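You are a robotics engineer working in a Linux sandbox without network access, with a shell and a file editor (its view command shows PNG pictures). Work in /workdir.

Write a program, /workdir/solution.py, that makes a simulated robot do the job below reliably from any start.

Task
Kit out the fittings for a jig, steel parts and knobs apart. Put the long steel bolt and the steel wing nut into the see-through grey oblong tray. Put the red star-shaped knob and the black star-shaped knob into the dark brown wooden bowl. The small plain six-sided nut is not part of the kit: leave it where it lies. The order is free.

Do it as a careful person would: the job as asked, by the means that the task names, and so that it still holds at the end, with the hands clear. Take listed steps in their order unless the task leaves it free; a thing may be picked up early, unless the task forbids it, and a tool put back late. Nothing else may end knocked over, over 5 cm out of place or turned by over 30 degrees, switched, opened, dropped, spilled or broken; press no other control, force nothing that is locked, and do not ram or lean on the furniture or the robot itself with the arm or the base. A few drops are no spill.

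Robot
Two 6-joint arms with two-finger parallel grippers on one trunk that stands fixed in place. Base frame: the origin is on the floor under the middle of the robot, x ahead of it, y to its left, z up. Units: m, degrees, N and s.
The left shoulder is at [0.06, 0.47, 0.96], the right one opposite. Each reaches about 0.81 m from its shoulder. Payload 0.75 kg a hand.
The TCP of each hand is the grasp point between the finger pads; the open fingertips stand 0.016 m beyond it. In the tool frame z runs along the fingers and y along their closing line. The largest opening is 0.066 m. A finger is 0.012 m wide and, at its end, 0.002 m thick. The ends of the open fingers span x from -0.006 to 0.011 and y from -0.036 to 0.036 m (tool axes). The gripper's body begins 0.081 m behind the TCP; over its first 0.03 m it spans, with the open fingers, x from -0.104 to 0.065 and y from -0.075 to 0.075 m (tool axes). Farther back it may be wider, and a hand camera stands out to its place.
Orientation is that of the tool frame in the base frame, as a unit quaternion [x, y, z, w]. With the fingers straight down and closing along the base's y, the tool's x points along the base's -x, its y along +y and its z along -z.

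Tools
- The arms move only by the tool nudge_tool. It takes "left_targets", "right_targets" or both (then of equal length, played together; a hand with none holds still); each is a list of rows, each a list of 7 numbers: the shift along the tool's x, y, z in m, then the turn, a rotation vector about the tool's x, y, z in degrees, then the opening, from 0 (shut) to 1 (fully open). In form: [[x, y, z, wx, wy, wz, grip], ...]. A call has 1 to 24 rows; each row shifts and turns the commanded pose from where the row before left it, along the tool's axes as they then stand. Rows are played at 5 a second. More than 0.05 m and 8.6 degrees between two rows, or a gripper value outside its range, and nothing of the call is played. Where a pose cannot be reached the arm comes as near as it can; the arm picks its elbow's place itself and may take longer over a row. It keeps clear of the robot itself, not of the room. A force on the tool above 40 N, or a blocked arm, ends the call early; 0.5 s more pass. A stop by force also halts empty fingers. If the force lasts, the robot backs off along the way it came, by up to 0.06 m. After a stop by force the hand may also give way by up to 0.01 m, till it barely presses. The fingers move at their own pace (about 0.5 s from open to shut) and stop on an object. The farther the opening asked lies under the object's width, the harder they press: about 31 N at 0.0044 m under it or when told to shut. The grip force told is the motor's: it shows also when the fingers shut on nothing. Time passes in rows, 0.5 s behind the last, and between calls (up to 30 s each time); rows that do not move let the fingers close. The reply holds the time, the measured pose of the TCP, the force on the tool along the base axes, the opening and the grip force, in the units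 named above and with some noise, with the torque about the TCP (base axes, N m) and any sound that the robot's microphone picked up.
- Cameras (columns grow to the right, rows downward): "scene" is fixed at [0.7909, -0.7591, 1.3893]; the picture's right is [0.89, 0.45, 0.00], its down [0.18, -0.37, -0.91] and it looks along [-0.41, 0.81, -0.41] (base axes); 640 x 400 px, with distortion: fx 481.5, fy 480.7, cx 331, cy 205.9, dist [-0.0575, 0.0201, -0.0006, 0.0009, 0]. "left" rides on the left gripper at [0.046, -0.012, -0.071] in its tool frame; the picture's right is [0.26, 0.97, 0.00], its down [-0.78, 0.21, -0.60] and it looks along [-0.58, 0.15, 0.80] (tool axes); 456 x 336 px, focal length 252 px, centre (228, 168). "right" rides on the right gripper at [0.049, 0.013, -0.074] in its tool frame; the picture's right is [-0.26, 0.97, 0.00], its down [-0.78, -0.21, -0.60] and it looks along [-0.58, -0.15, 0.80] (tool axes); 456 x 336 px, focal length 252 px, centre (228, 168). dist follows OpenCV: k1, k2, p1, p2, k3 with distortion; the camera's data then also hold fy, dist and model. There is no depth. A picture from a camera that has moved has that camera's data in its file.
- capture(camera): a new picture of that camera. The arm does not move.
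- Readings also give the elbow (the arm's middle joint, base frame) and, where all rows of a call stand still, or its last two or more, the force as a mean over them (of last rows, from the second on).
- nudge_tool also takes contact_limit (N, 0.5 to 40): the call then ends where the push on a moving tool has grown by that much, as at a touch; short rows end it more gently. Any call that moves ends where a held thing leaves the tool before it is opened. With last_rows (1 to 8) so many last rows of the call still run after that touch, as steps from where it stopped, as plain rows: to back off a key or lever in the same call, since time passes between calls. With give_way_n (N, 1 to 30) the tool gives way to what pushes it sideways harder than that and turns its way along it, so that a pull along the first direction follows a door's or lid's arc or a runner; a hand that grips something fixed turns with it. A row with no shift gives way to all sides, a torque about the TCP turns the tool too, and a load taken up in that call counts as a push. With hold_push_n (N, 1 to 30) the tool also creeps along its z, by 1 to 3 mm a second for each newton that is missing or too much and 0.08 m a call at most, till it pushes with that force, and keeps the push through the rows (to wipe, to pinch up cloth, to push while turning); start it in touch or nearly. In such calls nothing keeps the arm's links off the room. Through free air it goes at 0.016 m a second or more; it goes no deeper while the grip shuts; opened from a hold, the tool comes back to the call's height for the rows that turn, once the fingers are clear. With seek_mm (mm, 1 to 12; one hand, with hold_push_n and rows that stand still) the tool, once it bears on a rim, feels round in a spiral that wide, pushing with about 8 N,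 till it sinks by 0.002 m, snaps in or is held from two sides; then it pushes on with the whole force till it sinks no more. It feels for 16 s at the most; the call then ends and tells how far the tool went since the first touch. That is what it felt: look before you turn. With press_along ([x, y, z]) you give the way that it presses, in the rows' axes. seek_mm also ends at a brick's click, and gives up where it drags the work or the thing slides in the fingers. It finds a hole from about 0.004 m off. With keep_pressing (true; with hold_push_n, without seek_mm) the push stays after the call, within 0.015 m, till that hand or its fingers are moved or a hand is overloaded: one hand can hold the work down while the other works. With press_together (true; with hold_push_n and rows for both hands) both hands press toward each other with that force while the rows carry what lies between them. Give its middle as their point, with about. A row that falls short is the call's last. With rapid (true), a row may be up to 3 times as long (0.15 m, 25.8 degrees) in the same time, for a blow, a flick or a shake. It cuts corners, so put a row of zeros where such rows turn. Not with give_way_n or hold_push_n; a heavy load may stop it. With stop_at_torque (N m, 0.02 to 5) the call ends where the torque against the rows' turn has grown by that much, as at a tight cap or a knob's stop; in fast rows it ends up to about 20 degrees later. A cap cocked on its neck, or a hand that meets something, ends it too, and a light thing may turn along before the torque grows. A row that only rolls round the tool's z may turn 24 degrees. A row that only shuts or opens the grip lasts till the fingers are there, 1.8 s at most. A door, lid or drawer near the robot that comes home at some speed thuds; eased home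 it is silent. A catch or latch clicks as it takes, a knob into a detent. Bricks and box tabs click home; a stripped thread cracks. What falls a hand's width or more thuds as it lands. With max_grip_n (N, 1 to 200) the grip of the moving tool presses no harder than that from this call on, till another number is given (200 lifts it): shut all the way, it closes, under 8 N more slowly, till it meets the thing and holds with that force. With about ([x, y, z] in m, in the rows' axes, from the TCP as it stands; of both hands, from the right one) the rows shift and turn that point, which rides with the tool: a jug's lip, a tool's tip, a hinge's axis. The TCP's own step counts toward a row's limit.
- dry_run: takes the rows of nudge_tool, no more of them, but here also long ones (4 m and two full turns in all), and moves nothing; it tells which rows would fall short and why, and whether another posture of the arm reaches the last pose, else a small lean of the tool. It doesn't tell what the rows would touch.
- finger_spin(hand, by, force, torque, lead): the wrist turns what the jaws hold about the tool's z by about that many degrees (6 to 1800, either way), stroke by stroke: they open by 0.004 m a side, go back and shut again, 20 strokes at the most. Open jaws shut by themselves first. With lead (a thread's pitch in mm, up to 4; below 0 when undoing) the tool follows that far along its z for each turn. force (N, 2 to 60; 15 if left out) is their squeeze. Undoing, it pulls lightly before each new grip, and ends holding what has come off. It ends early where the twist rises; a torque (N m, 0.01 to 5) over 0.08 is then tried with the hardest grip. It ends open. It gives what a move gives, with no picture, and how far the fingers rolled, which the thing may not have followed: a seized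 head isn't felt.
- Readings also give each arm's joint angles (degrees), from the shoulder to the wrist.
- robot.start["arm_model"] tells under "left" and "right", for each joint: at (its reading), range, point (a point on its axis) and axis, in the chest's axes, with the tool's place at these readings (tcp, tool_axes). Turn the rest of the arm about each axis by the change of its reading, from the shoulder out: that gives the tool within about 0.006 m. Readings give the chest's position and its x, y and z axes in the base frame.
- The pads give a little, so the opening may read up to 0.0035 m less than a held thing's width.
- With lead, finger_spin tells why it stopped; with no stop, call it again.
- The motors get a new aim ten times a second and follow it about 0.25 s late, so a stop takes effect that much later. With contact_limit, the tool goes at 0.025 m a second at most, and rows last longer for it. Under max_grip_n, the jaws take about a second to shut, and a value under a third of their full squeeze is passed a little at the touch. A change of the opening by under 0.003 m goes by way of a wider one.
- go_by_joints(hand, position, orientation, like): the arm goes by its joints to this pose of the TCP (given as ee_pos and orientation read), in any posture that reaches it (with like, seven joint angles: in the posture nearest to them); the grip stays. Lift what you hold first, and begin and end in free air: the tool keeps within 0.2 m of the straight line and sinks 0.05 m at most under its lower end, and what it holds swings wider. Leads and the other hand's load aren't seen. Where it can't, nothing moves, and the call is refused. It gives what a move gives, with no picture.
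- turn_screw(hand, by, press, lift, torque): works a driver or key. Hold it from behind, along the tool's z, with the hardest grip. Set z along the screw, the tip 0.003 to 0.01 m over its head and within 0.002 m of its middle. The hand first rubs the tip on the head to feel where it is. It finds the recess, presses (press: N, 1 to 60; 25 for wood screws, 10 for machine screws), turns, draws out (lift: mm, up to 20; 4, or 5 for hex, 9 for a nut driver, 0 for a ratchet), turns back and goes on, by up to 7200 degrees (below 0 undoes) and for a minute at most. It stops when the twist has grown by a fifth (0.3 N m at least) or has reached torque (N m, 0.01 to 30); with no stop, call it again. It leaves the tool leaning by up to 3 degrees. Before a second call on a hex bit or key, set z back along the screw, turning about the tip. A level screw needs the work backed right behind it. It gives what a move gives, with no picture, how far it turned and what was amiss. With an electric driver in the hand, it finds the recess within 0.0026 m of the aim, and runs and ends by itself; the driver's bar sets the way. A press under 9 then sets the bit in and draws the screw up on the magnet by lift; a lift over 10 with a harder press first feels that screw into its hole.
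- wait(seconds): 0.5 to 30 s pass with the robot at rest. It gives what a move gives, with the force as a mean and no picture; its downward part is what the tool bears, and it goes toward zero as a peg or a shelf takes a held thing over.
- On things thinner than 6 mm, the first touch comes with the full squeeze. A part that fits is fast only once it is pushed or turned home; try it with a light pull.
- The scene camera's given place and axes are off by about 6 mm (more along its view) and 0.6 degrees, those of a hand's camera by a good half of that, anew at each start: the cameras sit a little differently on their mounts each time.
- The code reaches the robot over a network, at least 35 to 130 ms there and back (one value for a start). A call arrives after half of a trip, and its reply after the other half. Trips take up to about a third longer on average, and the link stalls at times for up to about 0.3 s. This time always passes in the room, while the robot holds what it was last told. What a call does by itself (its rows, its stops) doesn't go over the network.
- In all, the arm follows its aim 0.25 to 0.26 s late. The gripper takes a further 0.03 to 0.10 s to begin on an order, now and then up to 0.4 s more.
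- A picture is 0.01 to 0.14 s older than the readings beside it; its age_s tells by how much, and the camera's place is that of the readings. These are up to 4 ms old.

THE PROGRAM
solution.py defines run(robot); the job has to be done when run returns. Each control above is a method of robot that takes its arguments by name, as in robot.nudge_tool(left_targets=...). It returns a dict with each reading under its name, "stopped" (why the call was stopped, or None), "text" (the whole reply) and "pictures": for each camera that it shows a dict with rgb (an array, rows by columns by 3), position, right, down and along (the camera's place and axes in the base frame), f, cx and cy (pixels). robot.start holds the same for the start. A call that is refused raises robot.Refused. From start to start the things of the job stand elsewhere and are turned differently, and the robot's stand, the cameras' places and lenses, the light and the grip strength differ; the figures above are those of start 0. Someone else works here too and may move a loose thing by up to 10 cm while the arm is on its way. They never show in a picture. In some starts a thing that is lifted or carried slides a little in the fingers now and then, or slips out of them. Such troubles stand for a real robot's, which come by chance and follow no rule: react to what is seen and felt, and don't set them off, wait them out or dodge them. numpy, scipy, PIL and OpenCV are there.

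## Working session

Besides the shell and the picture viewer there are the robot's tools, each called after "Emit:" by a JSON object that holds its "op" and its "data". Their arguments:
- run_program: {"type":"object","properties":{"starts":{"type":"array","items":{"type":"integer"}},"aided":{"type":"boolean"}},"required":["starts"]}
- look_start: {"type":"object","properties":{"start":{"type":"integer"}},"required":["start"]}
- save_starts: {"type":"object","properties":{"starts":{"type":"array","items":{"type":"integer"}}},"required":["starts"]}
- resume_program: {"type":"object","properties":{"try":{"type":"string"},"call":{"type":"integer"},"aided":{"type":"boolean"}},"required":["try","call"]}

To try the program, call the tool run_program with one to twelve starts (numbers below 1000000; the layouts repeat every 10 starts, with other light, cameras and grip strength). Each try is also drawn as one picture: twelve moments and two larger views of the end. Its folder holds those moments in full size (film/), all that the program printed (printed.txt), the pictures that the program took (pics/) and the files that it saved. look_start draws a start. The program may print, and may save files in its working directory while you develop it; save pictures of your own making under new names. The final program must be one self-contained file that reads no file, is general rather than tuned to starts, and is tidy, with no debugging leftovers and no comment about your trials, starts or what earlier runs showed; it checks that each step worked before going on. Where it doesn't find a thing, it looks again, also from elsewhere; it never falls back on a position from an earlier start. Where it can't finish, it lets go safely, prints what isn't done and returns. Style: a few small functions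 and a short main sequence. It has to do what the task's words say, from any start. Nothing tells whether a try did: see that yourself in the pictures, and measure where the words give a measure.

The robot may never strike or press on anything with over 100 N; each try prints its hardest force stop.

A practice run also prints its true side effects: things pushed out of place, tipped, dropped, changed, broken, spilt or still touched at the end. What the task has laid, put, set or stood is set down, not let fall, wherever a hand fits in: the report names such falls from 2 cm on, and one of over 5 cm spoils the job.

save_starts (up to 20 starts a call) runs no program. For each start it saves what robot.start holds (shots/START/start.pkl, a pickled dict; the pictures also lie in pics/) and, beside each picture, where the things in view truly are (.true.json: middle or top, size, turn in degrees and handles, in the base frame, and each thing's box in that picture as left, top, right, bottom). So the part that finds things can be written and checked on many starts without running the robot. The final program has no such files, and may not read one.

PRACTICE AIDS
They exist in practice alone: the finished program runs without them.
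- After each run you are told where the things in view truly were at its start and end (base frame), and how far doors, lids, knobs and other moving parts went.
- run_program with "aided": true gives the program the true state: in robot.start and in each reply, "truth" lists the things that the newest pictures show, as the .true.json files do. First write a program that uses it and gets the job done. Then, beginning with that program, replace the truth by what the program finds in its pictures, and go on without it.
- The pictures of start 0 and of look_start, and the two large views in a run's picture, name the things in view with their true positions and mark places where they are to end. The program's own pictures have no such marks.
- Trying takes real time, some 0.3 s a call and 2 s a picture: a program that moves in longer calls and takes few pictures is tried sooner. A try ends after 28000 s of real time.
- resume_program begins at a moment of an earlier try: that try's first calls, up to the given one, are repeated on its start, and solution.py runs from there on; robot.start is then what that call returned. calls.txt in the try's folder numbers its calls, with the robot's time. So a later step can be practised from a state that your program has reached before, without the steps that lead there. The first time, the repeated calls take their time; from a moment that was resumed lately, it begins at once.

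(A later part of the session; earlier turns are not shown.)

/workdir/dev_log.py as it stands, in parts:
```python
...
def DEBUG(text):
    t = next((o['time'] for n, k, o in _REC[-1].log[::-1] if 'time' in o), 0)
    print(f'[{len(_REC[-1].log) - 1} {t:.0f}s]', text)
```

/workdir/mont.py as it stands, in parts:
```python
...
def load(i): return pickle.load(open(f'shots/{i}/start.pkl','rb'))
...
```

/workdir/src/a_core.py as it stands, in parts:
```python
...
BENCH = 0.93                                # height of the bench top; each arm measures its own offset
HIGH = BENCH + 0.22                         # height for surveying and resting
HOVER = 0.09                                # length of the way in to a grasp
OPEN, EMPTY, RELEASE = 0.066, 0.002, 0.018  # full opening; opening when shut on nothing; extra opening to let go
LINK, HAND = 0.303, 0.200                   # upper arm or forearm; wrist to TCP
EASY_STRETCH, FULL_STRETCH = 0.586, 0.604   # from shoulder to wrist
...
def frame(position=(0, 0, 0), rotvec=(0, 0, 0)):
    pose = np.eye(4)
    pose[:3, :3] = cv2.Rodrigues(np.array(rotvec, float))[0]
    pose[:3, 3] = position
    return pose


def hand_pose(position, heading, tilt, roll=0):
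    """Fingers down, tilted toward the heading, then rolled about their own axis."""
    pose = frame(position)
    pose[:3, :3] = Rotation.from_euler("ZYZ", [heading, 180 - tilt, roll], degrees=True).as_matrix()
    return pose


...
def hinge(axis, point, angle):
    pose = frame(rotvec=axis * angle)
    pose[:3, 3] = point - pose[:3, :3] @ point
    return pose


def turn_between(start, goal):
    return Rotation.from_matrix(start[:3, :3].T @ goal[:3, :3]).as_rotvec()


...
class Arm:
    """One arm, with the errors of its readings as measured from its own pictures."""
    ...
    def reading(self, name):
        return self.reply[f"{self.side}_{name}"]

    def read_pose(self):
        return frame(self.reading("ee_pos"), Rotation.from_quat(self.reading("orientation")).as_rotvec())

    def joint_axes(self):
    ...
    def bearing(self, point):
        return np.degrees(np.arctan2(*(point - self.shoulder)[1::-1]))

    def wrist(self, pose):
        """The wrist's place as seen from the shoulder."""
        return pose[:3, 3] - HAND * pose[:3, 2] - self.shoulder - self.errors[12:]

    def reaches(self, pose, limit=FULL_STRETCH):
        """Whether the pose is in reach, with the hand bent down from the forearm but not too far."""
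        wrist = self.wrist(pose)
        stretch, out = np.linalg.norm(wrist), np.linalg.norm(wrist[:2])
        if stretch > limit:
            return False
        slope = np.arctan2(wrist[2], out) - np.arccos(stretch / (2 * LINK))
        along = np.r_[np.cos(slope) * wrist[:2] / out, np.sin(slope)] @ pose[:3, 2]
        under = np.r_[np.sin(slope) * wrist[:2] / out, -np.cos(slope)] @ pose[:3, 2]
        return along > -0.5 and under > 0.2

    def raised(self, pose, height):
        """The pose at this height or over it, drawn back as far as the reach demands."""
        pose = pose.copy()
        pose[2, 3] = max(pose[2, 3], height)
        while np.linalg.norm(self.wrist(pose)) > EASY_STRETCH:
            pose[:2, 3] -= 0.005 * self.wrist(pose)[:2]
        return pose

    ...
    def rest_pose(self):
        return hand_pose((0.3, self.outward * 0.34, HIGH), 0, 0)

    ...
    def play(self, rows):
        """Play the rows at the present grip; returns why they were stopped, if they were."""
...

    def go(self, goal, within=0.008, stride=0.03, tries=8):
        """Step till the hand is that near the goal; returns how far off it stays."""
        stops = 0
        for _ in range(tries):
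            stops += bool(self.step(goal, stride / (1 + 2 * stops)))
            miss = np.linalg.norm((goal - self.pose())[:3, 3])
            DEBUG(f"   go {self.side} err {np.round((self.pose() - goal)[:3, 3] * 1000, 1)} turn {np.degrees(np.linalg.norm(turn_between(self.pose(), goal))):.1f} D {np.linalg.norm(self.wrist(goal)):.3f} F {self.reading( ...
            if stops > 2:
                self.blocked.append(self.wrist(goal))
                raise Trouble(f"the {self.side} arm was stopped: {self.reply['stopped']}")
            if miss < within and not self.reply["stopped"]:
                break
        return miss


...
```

```bash
cd /workdir && cat src/e_job.py
```

```text
# ---------------------------------------------------------------- planning

def strain(arm, pose, swing):
    """How awkward a pose is for the arm, with room to lift from it; more so where the arm was stopped before."""
    wrist = arm.wrist(pose)
    return ((swing / 60) ** 2 + (max(0, np.linalg.norm(wrist + [0, 0, 0.04]) - 0.575) / 0.014) ** 2
            + 20 * sum(np.linalg.norm(wrist - place) < 0.05 for place in arm.blocked))


def can_take(arm, pose, relief):
    """Whether the arm reaches the pose with its forearm clear of the relief."""
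    return arm.reaches(pose) and clearance(relief, [frame()], arm.forearm(pose)) > 0


def short_of(pose, back):
    """A pose on the way in to a grasp; a flat hand comes in steeper, which spares the wrist a flip."""
    return pose @ frame((0, 0, -back), (0, np.radians(max(0, tilt_of(pose) - 50)) * back / HOVER, 0))


def grip_pose(grip, heading, tilt, depth):
    """The hand around the point, by a depth of 0 to 1; a flat hand judges distance worse, so it reaches farther."""
    farther = depth * 0.007 * ramp(tilt, 30, 60) * frame(rotvec=(0, 0, np.radians(heading)))[:3, 0]
    pose = hand_pose(grip + farther, heading, tilt) @ frame((-0.003, 0, 0.004 * depth - 0.012))
    pose[2, 3] += max(0, BENCH + 0.001 - moved(pose, np.array([0.009, 0, 0.016]))[2])
    return pose


def grasp_options(arm, thing, container):
    """Poses and openings to grip the thing; first those that are square to it and suit the container too."""
    grip, options = moved(thing.pose, thing.shape.grip), []
    over = container.position + [0, 0, 0.05]
    suited = min((tilt for tilt in range(10, 46, 2) if arm.reaches(hand_pose(over, arm.bearing(over), tilt), 0.58)),
                 default=46)
    for swing in range(-90, 91, 5):
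        heading = arm.bearing(grip) + swing
        askew = abs((heading - np.degrees(thing.place[2]) + 90) % 180 - 90) if thing.shape.period else 0
        for tilt, depth in itertools.product(range(0, 71, 2), (1, 0.5, 0)):
            pose = grip_pose(grip, heading, tilt, depth)
            cost = strain(arm, pose, swing) + (askew / 15) ** 2 + ((tilt - suited) / 20) ** 2 + 5 * (1 - depth)
            if (askew < 60 or thing.shape.radius < 0.4 * OPEN) and arm.reaches(pose):
                options += [(cost, pose, OPEN), (cost + 2, pose, min(OPEN, thing.shape.width + 0.024))]
    return [option[1:] for option in sorted(options, key=lambda option: option[0])]


def plan_grasp(bench, thing, container):
    """The arm, pose and opening to grip the thing with a clear way in and out; the nearer arm if it can."""
    ends = np.array([thing.position, container.position])
    arms = sorted(bench.arms, key=lambda arm: np.linalg.norm(ends - arm.shoulder, axis=1).max())
    arms = [arm for arm in arms if np.linalg.norm(container.position - arm.shoulder) < 0.8]
    for margin in (3, 1):
        relief = bench.relief(margin, without=thing.name)
        for arm in arms:
            for pose, opening in grasp_options(arm, thing, container):
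                way = between(pose, short_of(pose, HOVER), 8) + between(pose, arm.raised(pose, pose[2, 3] + 0.07), 5)
                if (clearance(relief, way, hand_cloud(opening, opening / 2)) > 0
                        and all(can_take(arm, stage, relief) for stage in way)):
                    DEBUG(f" grasp {thing.name} {arm.side} margin {margin} tilt {tilt_of(pose):.0f} heading {np.degrees(np.arctan2(-pose[0, 1], pose[1, 1])):.0f} yaw {np.degrees(thing.place[2]):.0f} open {opening:.3f} D {np.linalg.norm(arm.wrist(pose)):.3f}")
                    return arm, pose, opening
    bench.forget(thing.name, thing.position)
    raise Trouble("neither hand can get at it")


def plan_release(bench, arm, container):
    """The pose in which the load rests low and level in the container, and the one over the rim that leads to it."""
    tight, relief, wide = (bench.relief(margin) for margin in (1, 3, 6))
    hand, middle, options = hand_cloud(arm.reading("opening") + RELEASE), arm.load.mean(0), []
    for spot in moved(container.pose, ROOM[container.name][1]):
        for swing in range(-60, 61, 20):
            for tilt in range(0, 77, 4):
                pose = hand_pose(spot, arm.bearing(spot) + swing, tilt)
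                pose[:2, 3] += (spot - moved(pose, middle))[:2]
                pose[2, 3] -= min(clearance(tight, [pose], arm.load), clearance(relief, [pose], hand)) - 0.002
                cramped = max(0, -clearance(wide, [pose], np.vstack([hand, arm.load])))
                if can_take(arm, pose, relief):
                    options.append((moved(pose, middle)[2] / 0.002 + cramped / 0.008 + strain(arm, pose, swing)
                                    + ((tilt - tilt_of(arm.source)) / 14) ** 2 + max(0, tilt - 60) / 2, pose))
    for _, pose in sorted(options, key=lambda option: option[0]):
        above = arm.raised(pose, pose[2, 3] + container.points()[:, 2].max() + 0.02 - moved(pose, arm.load)[:, 2].min())
        way = between(pose, above)
        if min(clearance(relief, way, hand), clearance(tight, way, arm.load)) > -0.002:
            DEBUG(f" release cost {_ - 465:.1f} tilt {tilt_of(pose):.0f} load {np.round(moved(pose, middle) - container.position, 3)} bottom {moved(pose, arm.load)[:, 2].min() - BENCH:.3f} D {np.linalg.norm(arm.wrist(pose)):.3f} back {np.linalg.norm((above - pose)[:2, 3]):.3f} wide {clearance(wide, [pose], hand):.3f}")
            return pose, above
    raise Trouble(f"there is no way into the {container.name}")


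# ---------------------------------------------------------------- the job

def track(bench, arm, name, views):
    """Take one more view of the thing before the hand, and return where it now is."""
    views.append(bench.look(arm))
    if bench.follow(name, views[-2:]) == np.inf:
        raise Trouble("it is not where it was")
    return bench.things[name]


def pick(bench, arm, name, pose, opening):
    """Close in on the thing, looking at each stage, and grip it."""
    planned, views = bench.things[name].position, []
    arm.set_grip(opening)
    bench.travel(arm, short_of(pose, HOVER))
    if not bench.watch(arm, JOB[name]):
        raise Trouble(f"the {JOB[name]} is not where it was")
    for back, within in ((0.04, 0.006), (0.014, 0.005), (0, 0.0015)):
        arm.go(frame(track(bench, arm, name, views).position - planned) @ short_of(pose, back), within, 0.012)
    thing, arm.source = track(bench, arm, name, views), arm.pose()
    bench.forget(name, thing.position)
    arm.set_grip(0)
    DEBUG(f" gripped {name} {arm.reading('opening')} {arm.reading('grasp_force')} at {np.round(moved(np.linalg.inv(arm.source) @ thing.pose, thing.shape.grip) * 1000, 1)}")
    load = moved(np.linalg.inv(arm.source), thing.points())
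    if not max(EMPTY, thing.shape.width - 0.007) < arm.reading("opening") < np.ptp(load[:, 1]) + 0.005:
        raise Trouble("the grip missed it")
    arm.load = load


def lower(bench, arm, name):
    """Bring the load down into its container, which the other hand's camera watches; returns the way out."""
    for _ in range(5):
        container = bench.find(JOB[name])
        way = between(*plan_release(bench, arm, container), 4)
        bench.make_way(arm, way[::-1], container.position)
        bench.travel(arm, way[3])
        if bench.watch(arm, container.name):
            arm.go(way[1], 0.005, 0.012, 4)
            arm.go(way[0], 0.003, 0.012, 3)
            if bench.watch(arm, container.name, 0.025):     # a bowl rocks as the load meets its side
                return way[1], way[3]
            arm.go(way[3], stride=0.012)
    raise Trouble(f"the {JOB[name]} does not stay put")


def let_go(arm, way_out):
    """Open the fingers a little, draw them away through the poses, and open them fully."""
    arm.load = None
    arm.set_grip(max(arm.grip, arm.reading("opening") + RELEASE * (arm.grip == 0)))
    for pose in way_out:
        arm.go(pose, 0.006, 0.012)
    arm.set_grip(OPEN)


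def transfer(bench, name):
    """Take one thing to its container and set it down there."""
    thing, container = bench.things[name], bench.things[JOB[name]]
    arm, pose, opening = plan_grasp(bench, thing, container)
    bench.make_way(arm, [short_of(pose, HOVER), pose], container.position)
    pick(bench, arm, name, pose, opening)
    try:
        way_out = lower(bench, arm, name)
    finally:
        if arm.load is None:
            bench.forget(name, arm.pose()[:3, 3])
    laid = thing.shifted(moved(arm.pose(), arm.load.mean(0)) - thing.points().mean(0))
    let_go(arm, way_out)
    bench.things[name] = laid


def confirm(bench, name):
    """Look into the container and check that the thing lies there."""
    spot = bench.things[name].middle()
    view = bench.look_at(spot, 0.22)
    bench.forget(name, spot)
    bench.follow(JOB[name], [view])
    bench.notice_inside(name, [view], [spot])
    if not bench.is_placed(name):
        raise Trouble(f"it is not seen in the {JOB[name]}")


def clear_hands(bench):
    """Set what a hand still holds back where it came from, and lift the hands off the bench, open."""
    for arm in bench.arms:
        if arm.load is not None:
            bench.make_way(arm, [arm.source], arm.source[:3, 3])
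            bench.travel(arm, arm.source)
        if arm.grip < OPEN or arm.pose()[2, 3] < BENCH + 0.06:
            let_go(arm, [arm.raised(arm.pose(), BENCH + 0.1)])


def kit(bench, name):
    """See to it that one thing lies in its container, looking for it anew after any trouble."""
    for _ in range(8):
        try:
            clear_hands(bench)
            bench.find(JOB[name])
            bench.find(name)
            if not bench.is_placed(name):
                transfer(bench, name)
            return confirm(bench, name)
        except Trouble as trouble:
            print(f"{name}: {trouble}")
            if isinstance(trouble, Lost):
                return


def park(bench, arm):
    """Take the hand, empty and open, up and away from the work."""
    try:
        clear_hands(bench)
        bench.travel(arm, arm.rest_pose())
    except Trouble as trouble:
        print(f"parking: {trouble}")


def run(robot):
    bench = Bench([Arm(robot, "right"), Arm(robot, "left")])
    for name in 2 * list(JOB):          # the second round checks that it all still holds
        kit(bench, name)
    for arm in bench.arms:
        park(bench, arm)
    for name in JOB:
        print(f"The {name} is in the {JOB[name]}." if bench.is_placed(name) else
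              f"NOT DONE: the {name} was not seen in the {JOB[name]}.")
```

```bash
cd /workdir && ls runs | sed 's/_start.*//' | sort | uniq -c | tr '\n' ' '; echo; grep -h "gripped wing" runs/01[6-9]*/printed.txt runs/02[01]*/printed.txt | awk '{print $4}' | sort -n | tr '\n' ' '; echo; for d in runs/01[4-9]* runs/02[01]*; do n=$(grep -c -i "force" $d/printed.txt); echo -n "$(basename $d):$n "; done; echo; cat dev_across.py; cat dev_log.py
```

```text
      1 002       3 003       2 004      10 005       1 006       4 007       4 008       4 009       8 010       4 011      10 012       3 013       4 014       6 015       1 016       1 017       1 018       3 019       6 020       6 021       6 022       4 023 
wing wing wing wing wing wing wing wing wing wing wing wing wing wing wing 
014_start1:0 014_start2:0 014_start5:0 014_start8:0 015_start48:0 015_start49:0 015_start50:0 015_start51:0 015_start52:0 015_start53:0 016_start52:6 017_start52:1 018_start52:1 019_start48:0 019_start50:0 019_start52:0 020_start12:0 020_start2:0 020_start22:0 020_start32:0 020_start42:0 020_start52:0 021_start10:0 021_start11:0 021_start13:0 021_start14:0 021_start15:0 021_start32:0 

_go = grasp_options
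def grasp_options(arm, thing, container):
    opts = _go(arm, thing, container)
    if thing.name != "wing nut": return opts
    def ask(p): return abs((np.degrees(np.arctan2(-p[0, 1], p[1, 1])) - np.degrees(thing.place[2]) + 90) % 180 - 90)
    want = 62 + (int(arm.robot.start['pictures']['scene']['f'] * 10) % 28)
    DEBUG(f' want askew {want}')
    return sorted(opts, key=lambda o: abs(ask(o[0]) - want) // 5 + abs(tilt_of(o[0]) - 56) // 5)


# ---- development harness
import pickle as _pickle
class _Rec:
    def __init__(s, robot): s.r = robot; s.start = robot.start; s.Refused = robot.Refused; s.log = [('start', {}, robot.start)]
    def __getattr__(s, n):
        def f(**k):
            o = getattr(s.r, n)(**k); s.log.append((n, k, o)); return o
        return f
_run = run
def run(robot):
    rec = _Rec(robot)
    try: _run(rec)
    finally:
        import resource; print('peak MB', resource.getrusage(resource.RUSAGE_SELF).ru_maxrss // 1024, 'cpu', resource.getrusage(resource.RUSAGE_SELF).ru_utime)
        _pickle.dump(rec.log, open('log.pkl', 'wb'))

_REC = []
_init = _Rec.__init__
def _init2(s, robot): _init(s, robot); _REC.append(s)
_Rec.__init__ = _init2
def DEBUG(text):
    t = next((o['time'] for n, k, o in _REC[-1].log[::-1] if 'time' in o), 0)
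    print(f'[{len(_REC[-1].log) - 1} {t:.0f}s]', text)
```

```bash
cd /workdir && grep -E "^[a-z ]+: |stop|gripped| grasp |release" runs/023_start2/printed.txt | cut -c1-220 | head -60; cat p1.py; cat p7.py
```

```text
[34 46s]  grasp bolt right margin 3 tilt 36 heading 44 yaw 234 open 0.066 D 0.568
[49 73s]  gripped bolt 0.0086 30.9 at [6.8 0.6 8.2]
[49 73s]  release cost 6.1 tilt 36 load [0.026 0.025 0.012] bottom 0.004 D 0.497 back 0.000 wide 0.000
[69 98s]  grasp wing nut right margin 3 tilt 60 heading 36 yaw 154 open 0.066 D 0.596
[84 114s]  gripped wing nut 0.0018 30.7 at [10.8  0.8  3.5]
wing nut: the grip missed it
[93 127s]  grasp wing nut right margin 3 tilt 60 heading 22 yaw 37 open 0.066 D 0.604
[111 148s]    go right err [ 3.3  1.  15.6] turn 2.2 D 0.604 F [-16.0, -7.7, 5.3] open 0.0661 stopped in row 2 (right hand): the force on the tool passed its limit at 40 N (the readings are from after the stop); the comm
[112 148s]    go right err [ 0.4  0.  61.5] turn 4.7 D 0.604 F [-20.4, -8.9, 2.9] open 0.0661 stopped in row 2 (right hand): the force on the tool passed its limit at 40 N (the readings are from after the stop); the comm
[113 154s]    go right err [ 1.3 -0.7 12.2] turn 1.4 D 0.604 F [17.2, 7.3, 1.6] open 0.0661 stopped in row 24 (right hand): the force on the tool passed its limit at 40 N (the readings are from after the stop); the comma
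wing nut: the right arm was stopped: stopped in row 24 (right hand): the force on the tool passed its limit at 40 N (the readings are from after the stop); the commanded pose is now the measured one
[115 157s]    go right err [ 19.8   8.6 -41.7] turn 0.2 D 0.585 F [-34.8, -15.1, -5.0] open 0.0661 stopped in row 6 (right hand): the force on the tool passed its limit at 40 N (the readings are from after the stop); the
[116 158s]    go right err [ 15.9   7.  -54.8] turn 1.8 D 0.585 F [-33.3, -14.7, -4.1] open 0.0661 stopped in row 5 (right hand): the force on the tool passed its limit at 40 N (the readings are from after the stop); the
[117 161s]    go right err [ 12.9   5.9 -62.2] turn 3.1 D 0.585 F [-26.3, -12.4, -3.2] open 0.0661 stopped in row 9 (right hand): the force on the tool passed its limit at 40 N (the readings are from after the stop); the
wing nut: the right arm was stopped: stopped in row 9 (right hand): the force on the tool passed its limit at 40 N (the readings are from after the stop); the commanded pose is now the measured one
[119 163s]    go right err [ 15.4   6.  -65.6] turn 1.6 D 0.585 F [-33.8, -14.1, -3.5] open 0.0661 stopped in row 4 (right hand): the force on the tool passed its limit at 40 N (the readings are from after the stop); the
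[120 166s]    go right err [  8.9   3.3 -51.5] turn 2.4 D 0.585 F [-32.3, -15.2, -4.2] open 0.0661 stopped in row 11 (right hand): the force on the tool passed its limit at 40 N (the readings are from after the stop); th
[123 175s]  grasp wing nut right margin 3 tilt 60 heading 22 yaw 34 open 0.066 D 0.604
[136 188s]  gripped wing nut 0.0018 31.0 at [ 5.1 -0.1 12.1]
wing nut: the grip missed it
[138 190s]    go right err [ 20.4   9.6 -72.5] turn 1.8 D 0.586 F [-33.4, -15.6, -2.4] open 0.0198 stopped in row 5 (right hand): the force on the tool passed its limit at 40 N (the readings are from after the stop); the
[139 192s]    go right err [ 17.6   8.5 -74.2] turn 2.9 D 0.586 F [-34.4, -14.3, -4.0] open 0.0198 stopped in row 7 (right hand): the force on the tool passed its limit at 40 N (the readings are from after the stop); the
[140 194s]    go right err [ 16.    7.8 -79.6] turn 3.7 D 0.586 F [-26.7, -10.7, -3.2] open 0.0198 stopped in row 7 (right hand): the force on the tool passed its limit at 40 N (the readings are from after the stop); the
wing nut: the right arm was stopped: stopped in row 7 (right hand): the force on the tool passed its limit at 40 N (the readings are from after the stop); the commanded pose is now the measured one
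wing nut: neither hand can get at it
wing nut: neither hand can get at it
wing nut: neither hand can get at it
[152 210s]  grasp red knob left margin 3 tilt 46 heading -25 yaw 0 open 0.066 D 0.444
[167 233s]  gripped red knob 0.0062 30.6 at [ 6.6 -0.5  5.5]
[167 233s]  release cost 29.9 tilt 64 load [-0.013  0.018  0.042] bottom 0.024 D 0.558 back 0.000 wide 0.001
[182 254s]  grasp black knob left margin 3 tilt 70 heading -17 yaw 0 open 0.066 D 0.600
[198 270s]  gripped black knob 0.0061 31.2 at [ 6.7  0.  -0.3]
[198 270s]  release cost 34.3 tilt 72 load [0.013 0.026 0.048] bottom 0.034 D 0.583 back 0.009 wide -0.003
wing nut: neither hand can get at it
wing nut: neither hand can get at it
wing nut: neither hand can get at it
wing nut: neither hand can get at it
wing nut: neither hand can get at it
wing nut: neither hand can get at it
wing nut: neither hand can get at it
wing nut: neither hand can get at it
from replay import *
g=source('a_core.py','b_calib.py','c_see.py','d_bench.py','e_job.py'); g['DEBUG']=print
def mk(d):
    arms,V=loadcal(g,d)
    S=[v for h in arms for v in [w for w in V if w.arm.side==h][:7]]
    B=g['Bench'].__new__(g['Bench']); B.arms=list(arms.values()); B.things={}; B.hints={}; B.views=S
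    B.front,B.right,B.left=g['extent'](S)
    for name in g['KINDS']:
        if name not in B.things: B.notice(name,S)
    return B
def plan(B,name):
    th,co=B.things[name],B.things[g['JOB'][name]]
    t0=time.time(); arm,pose,op=g['plan_grasp'](B,th,co); t1=time.time()
    arm.source=pose; arm.load=g['moved'](np.linalg.inv(pose),th.points()); B.forget(name,th.position)
    arm.reply=dict(arm.reply); arm.reply[arm.side+'_opening']=th.shape.width
    p,a=g['plan_release'](B,arm,co); print('    times %.1f %.1f'%(t1-t0,time.time()-t1))
    c=g['moved'](p,arm.load.mean(0))
    if co.name=='bowl': c=co.position+(c-co.position)*.7
    rel=p@np.linalg.inv(pose)@th.pose
    B.things[name]=g['Thing'](name,th.shape,(*(c if co.name=='bowl' else rel[:3,3])[:2],np.arctan2(rel[1,0],rel[0,0]),g['ROOM'][co.name][0])); arm.load=None
if __name__=='__main__':
  for d in RUNS[int(sys.argv[1])::2]:
    print('==',d); B=mk(d)
    for name in g['JOB']:
        try: plan(B,name)
        except (g['Trouble'],KeyError) as t: print('TROUBLE',name,t)
from p1 import *
import collections
g['DEBUG']=lambda t:0
rng=np.random.default_rng(int(sys.argv[1]))
Thing=g['Thing']; gap=g['gap']
import p1; p1.print=lambda *a,**k:0
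out=[]
for d in [RUNS[int(k)] for k in sys.argv[3]]:
    B=mk(d); T0=dict(B.things)
    if 'bolt' not in T0: T0['bolt']=Thing('bolt',g['KINDS']['bolt'][1][0],(.56,-.307,1.5,0))
    print('==',d,{n:np.round(t.place[:2],2).tolist() for n,t in T0.items()},flush=True)
    for trial in range(int(sys.argv[2])):
        T=dict(T0)
        for n in rng.permutation(list(T)):
            for _ in range(50):
                r=(0.04 if n in g['ROOM'] else 0.08)*np.sqrt(rng.random()); a=rng.random()*6.283
                t=Thing(n,T0[n].shape,T0[n].place+[r*np.cos(a),r*np.sin(a),rng.random()*6.283,0])
                if not B.bears(t.position) or t.points()[:,0].min()<B.front+.02 or t.position[0]>0.80: continue
                if all(not o.covers(t.position) and not t.covers(o.position) and gap(o.points()[:,:2],t.points()[:,:2])>0.025 for m,o in T.items() if m!=n): T[n]=t; break
        B.things=dict(T); todo=list(g['JOB']); fails={}
        for name in 2*todo:
            if name not in todo: continue
            th=B.things[name]
            try: plan(B,name); todo=[x for x in todo if x!=name]; fails.pop(name,0)
            except g['Trouble'] as t:
                fails[name]=str(t); B.things[name]=th
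                for a in B.arms: a.load=None
        for name,why in fails.items():
            th=T[name]; co=T[g['JOB'][name]]
            near=sorted((round(gap(o.points()[:,:2],th.points()[:,:2]),3),m) for m,o in T.items() if m!=name)[0]
            print('  FAIL',name,why,np.round(th.place[:3],2),'dist',[round(np.linalg.norm((th.position-a.shoulder)[:2]),3) for a in B.arms],'cont',np.round(co.place[:2],2),[round(np.linalg.norm((co.position-a.shoulder)[:2]),3) for a in B.arms],near,flush=True)
        out.append((d,{n:t.place for n,t in T.items()},fails))
print(sum(bool(f) for _,_,f in out),'of',len(out))
pickle.dump(out,open(f'mc{sys.argv[1]}.pkl','wb'))
```

```bash
cd /workdir && cat r9.py; python3 r9.py 2>&1 | tail -70; sed -n '/^\[10[0-9] /,/^\[14[0-9] /p' runs/023_start2/printed.txt | cut -c1-150 | head -50
```

```text
from replay import *
g=source('a_core.py','b_calib.py'); g['DEBUG']=lambda t:0
res={}
for d in sorted(glob.glob('runs/0[012]*_start*')):
    if d[5:8]<'008': continue
    try: L=pickle.load(open(d+'/log.pkl','rb'))
    except Exception: continue
    if not L[0][2]: continue
    for side in('right','left'):
        arm=g['Arm'](Fake(L[0][2]),side); T=[]; M=[]
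        for i,(n,k,o) in enumerate(L):
            if side+'_targets' not in k: continue
            arm.reply=o; J=arm.jacobian(); w=np.r_[o[side+'_wrist_force'],o[side+'_moment']]; D=np.linalg.norm(arm.wrist(arm.read_pose()))
            t=J.T@w
            if D<.575 and abs(o[side+'_joint angles'][4])<20: T.append(abs(2*t[2]-t[1]-t[4]))
            M.append((np.linalg.norm(w[:3]),D,bool(o['stopped'])))
        M=np.array(M); res.setdefault((int(d.split('start')[1]),side),[]).append('%.1f(F%.0f D%.3f s%d)'%(np.percentile(T,90),M[:,0].max(),M[:,1].max(),M[:,2].sum()))
for k in sorted(res,key=lambda k:-float(res[k][0][:3])): print(k,*res[k])
(47, 'left') 6.8(F34 D0.589 s0)
(32, 'right') 6.8(F38 D0.592 s0) 6.9(F36 D0.591 s0)
(13, 'right') 6.8(F38 D0.592 s0)
(28, 'left') 6.7(F35 D0.585 s0)
(33, 'right') 6.7(F36 D0.590 s0)
(37, 'left') 6.7(F36 D0.585 s0)
(3, 'right') 6.7(F39 D0.589 s0) 7.1(F38 D0.589 s0)
(2, 'right') 6.7(F37 D0.592 s0) 6.5(F35 D0.592 s0) 6.5(F40 D0.606 s11)
(8, 'left') 6.7(F37 D0.589 s0) 6.7(F35 D0.587 s0)
(12, 'right') 6.7(F36 D0.593 s0)
(42, 'right') 6.7(F38 D0.590 s1)
(17, 'left') 6.7(F35 D0.588 s1)
(35, 'left') 6.6(F35 D0.587 s0)
(43, 'left') 6.6(F40 D0.591 s0)
(44, 'left') 6.6(F37 D0.591 s0)
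(5, 'left') 6.6(F34 D0.586 s0) 6.5(F34 D0.589 s0)
(48, 'left') 6.6(F35 D0.589 s0)
(50, 'right') 6.6(F37 D0.591 s0)
(13, 'left') 6.6(F35 D0.590 s0)
(14, 'left') 6.6(F37 D0.589 s0)
(15, 'left') 6.6(F34 D0.586 s0)
(9, 'left') 6.6(F34 D0.588 s0)
(25, 'left') 6.5(F36 D0.589 s0)
(30, 'right') 6.5(F36 D0.591 s0)
(33, 'left') 6.5(F34 D0.590 s0)
(37, 'right') 6.5(F32 D0.588 s0)
(3, 'left') 6.5(F35 D0.590 s0) 6.7(F33 D0.588 s0)
(4, 'left') 6.5(F32 D0.583 s0)
(38, 'left') 6.5(F35 D0.586 s0)
(45, 'right') 6.5(F35 D0.587 s0)
(29, 'left') 6.4(F37 D0.588 s0)
(35, 'right') 6.4(F34 D0.587 s0)
(45, 'left') 6.4(F34 D0.588 s0)
(5, 'right') 6.4(F35 D0.589 s0) 6.6(F34 D0.588 s0)
(10, 'right') 6.4(F35 D0.591 s0)
(15, 'right') 6.4(F35 D0.591 s0)
(27, 'right') 6.3(F33 D0.588 s0)
(25, 'right') 6.3(F33 D0.586 s0)
(39, 'left') 6.3(F37 D0.587 s0)
(40, 'right') 6.3(F36 D0.592 s0)
(1, 'left') 6.3(F34 D0.588 s0) 5.9(F36 D0.590 s0)
(50, 'left') 6.3(F37 D0.592 s0)
(11, 'left') 6.3(F31 D0.587 s0)
(0, 'right') 6.3(F36 D0.588 s0)
(7, 'right') 6.3(F35 D0.600 s3) 6.4(F35 D0.590 s0)
(38, 'right') 6.2(F30 D0.583 s0)
(39, 'right') 6.2(F35 D0.589 s0)
(40, 'left') 6.2(F31 D0.593 s0)
(9, 'right') 6.2(F35 D0.594 s0)
(17, 'right') 6.2(F30 D0.590 s0)
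(30, 'left') 6.1(F37 D0.595 s0)
(31, 'left') 6.1(F32 D0.591 s0)
(47, 'right') 6.1(F36 D0.590 s0)
(41, 'left') 6.1(F33 D0.589 s0)
(8, 'right') 6.1(F30 D0.585 s0) 5.9(F31 D0.586 s0)
(10, 'left') 6.1(F35 D0.590 s0)
(0, 'left') 6.1(F30 D0.594 s0)
(29, 'right') 6.0(F33 D0.589 s0)
(31, 'right') 6.0(F33 D0.590 s0)
(28, 'right') 5.9(F30 D0.586 s0)
(48, 'right') 5.9(F30 D0.585 s0)
(52, 'left') 5.9(F35 D0.589 s0) 5.6(F33 D0.591 s0)
(41, 'right') 5.8(F32 D0.588 s1)
(1, 'right') 5.8(F35 D0.589 s0) 5.8(F33 D0.600 s0)
(42, 'left') 5.8(F35 D0.591 s0)
(11, 'right') 5.8(F32 D0.586 s0)
(22, 'left') 5.7(F32 D0.586 s0) 5.5(F35 D0.590 s0)
(2, 'left') 5.7(F32 D0.587 s0) 5.6(F36 D0.595 s0) 5.8(F35 D0.594 s0)
(32, 'left') 5.7(F32 D0.590 s0) 5.9(F35 D0.595 s0)
(12, 'left') 5.6(F35 D0.591 s0)
[100 138s]    go right err [-0.9 -1.1 -2.8] turn 0.3 D 0.563 F [29.7, 14.1, 1.8] open 0.0661 
[101 138s]   follow tray [5.1 0.  0.  0. ] 0.92/1.0
[102 138s]   follow wing nut [ 0.   0.  -2.9  0. ] 0.75/1.0
[103 140s]    go right err [ 3.2 -0.7  8.2] turn 1.2 D 0.583 F [-25.6, -12.7, -2.6] open 0.0661 
[104 142s]    go right err [-2.3  0.3 -6.3] turn 0.9 D 0.583 F [34.5, 16.0, 1.5] open 0.0661 
[105 142s]    go right err [ 0.3 -0.1  5. ] turn 0.5 D 0.583 F [-18.6, -8.5, -6.8] open 0.0661 
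[106 142s]   follow wing nut [-0.5  0.   0.   0. ] 0.72/1.0
[107 144s]    go right err [ 0.4 -0.4  6.4] turn 0.9 D 0.596 F [-32.8, -13.6, -1.4] open 0.0661 
[108 145s]    go right err [ 1.4 -1.4  3.8] turn 0.7 D 0.596 F [-23.9, -10.6, 0.3] open 0.0661 
[109 145s]   follow wing nut [0.5 0.  0.  0. ] 0.69/0.9
[110 146s]    go right err [ 1.1  0.6 25.1] turn 1.4 D 0.604 F [-2.9, -1.5, 11.1] open 0.0661 
[111 148s]    go right err [ 3.3  1.  15.6] turn 2.2 D 0.604 F [-16.0, -7.7, 5.3] open 0.0661 stopped in row 2 (right hand): the force on the tool pas
[112 148s]    go right err [ 0.4  0.  61.5] turn 4.7 D 0.604 F [-20.4, -8.9, 2.9] open 0.0661 stopped in row 2 (right hand): the force on the tool pas
[113 154s]    go right err [ 1.3 -0.7 12.2] turn 1.4 D 0.604 F [17.2, 7.3, 1.6] open 0.0661 stopped in row 24 (right hand): the force on the tool pass
wing nut: the right arm was stopped: stopped in row 24 (right hand): the force on the tool passed its limit at 40 N (the readings are from after the s
[115 157s]    go right err [ 19.8   8.6 -41.7] turn 0.2 D 0.585 F [-34.8, -15.1, -5.0] open 0.0661 stopped in row 6 (right hand): the force on the too
[116 158s]    go right err [ 15.9   7.  -54.8] turn 1.8 D 0.585 F [-33.3, -14.7, -4.1] open 0.0661 stopped in row 5 (right hand): the force on the too
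[117 161s]    go right err [ 12.9   5.9 -62.2] turn 3.1 D 0.585 F [-26.3, -12.4, -3.2] open 0.0661 stopped in row 9 (right hand): the force on the too
wing nut: the right arm was stopped: stopped in row 9 (right hand): the force on the tool passed its limit at 40 N (the readings are from after the st
[119 163s]    go right err [ 15.4   6.  -65.6] turn 1.6 D 0.585 F [-33.8, -14.1, -3.5] open 0.0661 stopped in row 4 (right hand): the force on the too
[120 166s]    go right err [  8.9   3.3 -51.5] turn 2.4 D 0.585 F [-32.3, -15.2, -4.2] open 0.0661 stopped in row 11 (right hand): the force on the to
[121 171s]    go right err [  2.4   1.  -28.5] turn 1.9 D 0.585 F [15.4, 6.1, -3.8] open 0.0661 
[122 174s]    go right err [ 0.7 -1.   0.5] turn 0.7 D 0.585 F [19.8, 8.0, -1.4] open 0.0661 
[123 175s]  want askew 66
[123 175s]  grasp wing nut right margin 3 tilt 60 heading 22 yaw 34 open 0.066 D 0.604
[123 175s]   way left [0.33 0.05 1.21] gap 0.282
[125 178s]    go right err [-0.3  1.6  3.1] turn 0.8 D 0.575 F [29.0, 11.9, 3.7] open 0.0661 
[126 180s]    go right err [-0.2  0.7  8.9] turn 0.8 D 0.563 F [23.3, 11.4, 4.6] open 0.0661 
[127 180s]    go right err [ 0.2 -0.6  0.9] turn 0.7 D 0.563 F [5.8, 3.1, 7.5] open 0.0661 
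[128 180s]   follow tray [5.1 1.3 0.4 0. ] 0.92/1.0
[129 180s]   follow wing nut [-1.4  0.   1.4  0. ] 0.74/1.0
[130 183s]    go right err [ 0.6 -1.8 -5.5] turn 0.4 D 0.582 F [-23.9, -10.4, -0.5] open 0.0661 
[131 183s]   follow wing nut [-2.4 -1.  -1.4  0. ] 0.71/1.0
[132 184s]    go right err [ 2.2 -1.8  1.2] turn 0.4 D 0.592 F [-36.1, -16.2, -3.7] open 0.0661 
[133 184s]   follow wing nut [0. 0. 0. 0.] 0.67/0.8
[134 186s]    go right err [ 0.5  0.5 -0.2] turn 0.5 D 0.600 F [-22.4, -9.4, 2.4] open 0.0661 
[135 186s]   follow wing nut [-0.5  0.  -1.4  0. ] 0.56/0.5
[136 188s]  gripped wing nut 0.0018 31.0 at [ 5.1 -0.1 12.1]
wing nut: the grip missed it
[138 190s]    go right err [ 20.4   9.6 -72.5] turn 1.8 D 0.586 F [-33.4, -15.6, -2.4] open 0.0198 stopped in row 5 (right hand): the force on the too
[139 192s]    go right err [ 17.6   8.5 -74.2] turn 2.9 D 0.586 F [-34.4, -14.3, -4.0] open 0.0198 stopped in row 7 (right hand): the force on the too
[140 194s]    go right err [ 16.    7.8 -79.6] turn 3.7 D 0.586 F [-26.7, -10.7, -3.2] open 0.0198 stopped in row 7 (right hand): the force on the too
```

```bash
cd /workdir && rm -rf src_bak23 && cp -r src src_bak23 && python3 - <<'E'
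import re
p='src/a_core.py'; s=open(p).read()
s=s.replace("OPEN, EMPTY, RELEASE = 0.066, 0.002, 0.018","OPEN, EMPTY, RELEASE = 0.066, 0.001, 0.018")
s=s.replace('''    def reaches(self, pose, limit=FULL_STRETCH):''','''    def stretch(self, pose):
        return np.linalg.norm(self.wrist(pose))

    def reaches(self, pose, limit=FULL_STRETCH):''')
s=s.replace("while np.linalg.norm(self.wrist(pose)) > EASY_STRETCH:","while self.stretch(pose) > EASY_STRETCH:")
s=s.replace('''    def go(self, goal, within''','''    def swing_up(self):
        """Raise the whole arm about its shoulder: a stretched elbow bends more easily as the arm comes down again."""
        read = self.read_pose()
        row = np.linalg.inv(read) @ hinge(*self.joint_axes()[1], -0.025) @ read
        self.play([np.r_[row[:3, 3], np.degrees(turn_between(frame(), row))]] * 12)

    def go(self, goal, within''')
s=s.replace('''        for _ in range(tries):
            stops +=''','''        for _ in range(tries):
            if self.reply["stopped"] and self.stretch(self.pose()) > max(EASY_STRETCH, self.stretch(goal)):
                self.swing_up()
                DEBUG(f"   swung {self.side} to {np.round(self.pose()[:3, 3], 3)} D {self.stretch(self.pose()):.3f} F {self.reading('wrist_force')} {self.reply['stopped'] or ''}")
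            stops +=''')
open(p,'w').write(s)
p='src/e_job.py'; s=open(p).read()
s=s.replace("if not max(EMPTY, thing.shape.width - 0.007) < arm","if not EMPTY < arm")
open(p,'w').write(s)
E
python3 - <<'E'
import pickle
s=pickle.load(open('/workdir/shots/2/start.pkl','rb')) if __import__('os').path.exists('/workdir/shots/2/start.pkl') else None
for k in ('left','right'): print(s['arm_model'][k]['axis'], s['arm_model'][k]['point'])
E
cat > dev_swing.py <<'E'

def _exp(robot):
    for side in ("right", "left"):
        arm = Arm(robot, side)
        arm.reply = robot.wait(seconds=0.5)
        arm.go(hand_pose((0.45, arm.outward * 0.3, HIGH), -arm.outward * 20, 30), 0.01)
        for mode in ("plain", "swing"):
            for tilt, D in ((60, 0.600), (68, 0.594)):
                pose = hand_pose((0.6, arm.outward * 0.22, BENCH + 0.085), 0, tilt)
                for _ in range(3000):
                    pose = hand_pose(pose[:3, 3] + [0.0002, 0, 0], arm.bearing(pose[:3, 3]), tilt)
                    if arm.stretch(pose) > D: break
                DEBUG(f"== {side} {mode} tilt {tilt} D {D} {np.round(pose[:3, 3], 3)}")
                try:
                    arm.go(arm.raised(pose, BENCH + 0.16), 0.008)
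                    arm.go(pose, 0.003, 0.012, 3)
                except Trouble as t: DEBUG(f" in: {t}"[:60])
                DEBUG(f" at D {arm.stretch(arm.pose()):.3f}")
                goal = arm.raised(arm.pose(), BENCH + 0.155)
                if mode == "swing":
                    arm.swing_up(); DEBUG(f"   swung to {np.round(arm.pose()[:3, 3], 3)} D {arm.stretch(arm.pose()):.3f} F {arm.reading('wrist_force')} {arm.reply['stopped'] or ''}")
                try: arm.go(goal, 0.008, 0.02)
                except Trouble as t: DEBUG(f" out: {t}"[:60])
                try: arm.go(hand_pose((0.45, arm.outward * 0.3, HIGH), -arm.outward * 20, 30), 0.01)
                except Trouble as t: DEBUG(f" home: {t}"[:60])
        arm.go(arm.rest_pose())
_run = _exp
E
cat src/*.py dev_log.py dev_swing.py > solution.py; python3 -c "import solution"
```

```text
[[0.0, 0.0, -1.0], [0.8628, 0.5056, 0.0], [0.0, 0.0, 0.0], [0.8628, 0.5056, 0.0], [-0.4509, 0.7695, -0.4522], [0.8628, 0.5056, 0.0001], [0.0059, -0.0102, 0.9999]] [[0.06, 0.47, -0.048], [0.06, 0.47, 0.0], [0.06, 0.47, 0.0], [0.1276, 0.3547, 0.2751], [0.2177, 0.2008, 0.3656], [0.2628, 0.1238, 0.4108], [0.2622, 0.1249, 0.306]]
[[0.0, 0.0, 1.0], [0.6988, 0.7153, 0.0], [0.0, 0.0, 0.0], [0.6988, 0.7153, 0.0], [0.6755, -0.6599, 0.3289], [0.6991, 0.715, -0.001], [-0.0202, 0.0184, -0.9996]] [[0.06, -0.47, -0.0481], [0.06, -0.47, 0.0], [0.06, -0.47, 0.0], [0.054, -0.4642, 0.3057], [0.1891, -0.5962, 0.3715], [0.2567, -0.6621, 0.4044], [0.2546, -0.6602, 0.2997]]
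```

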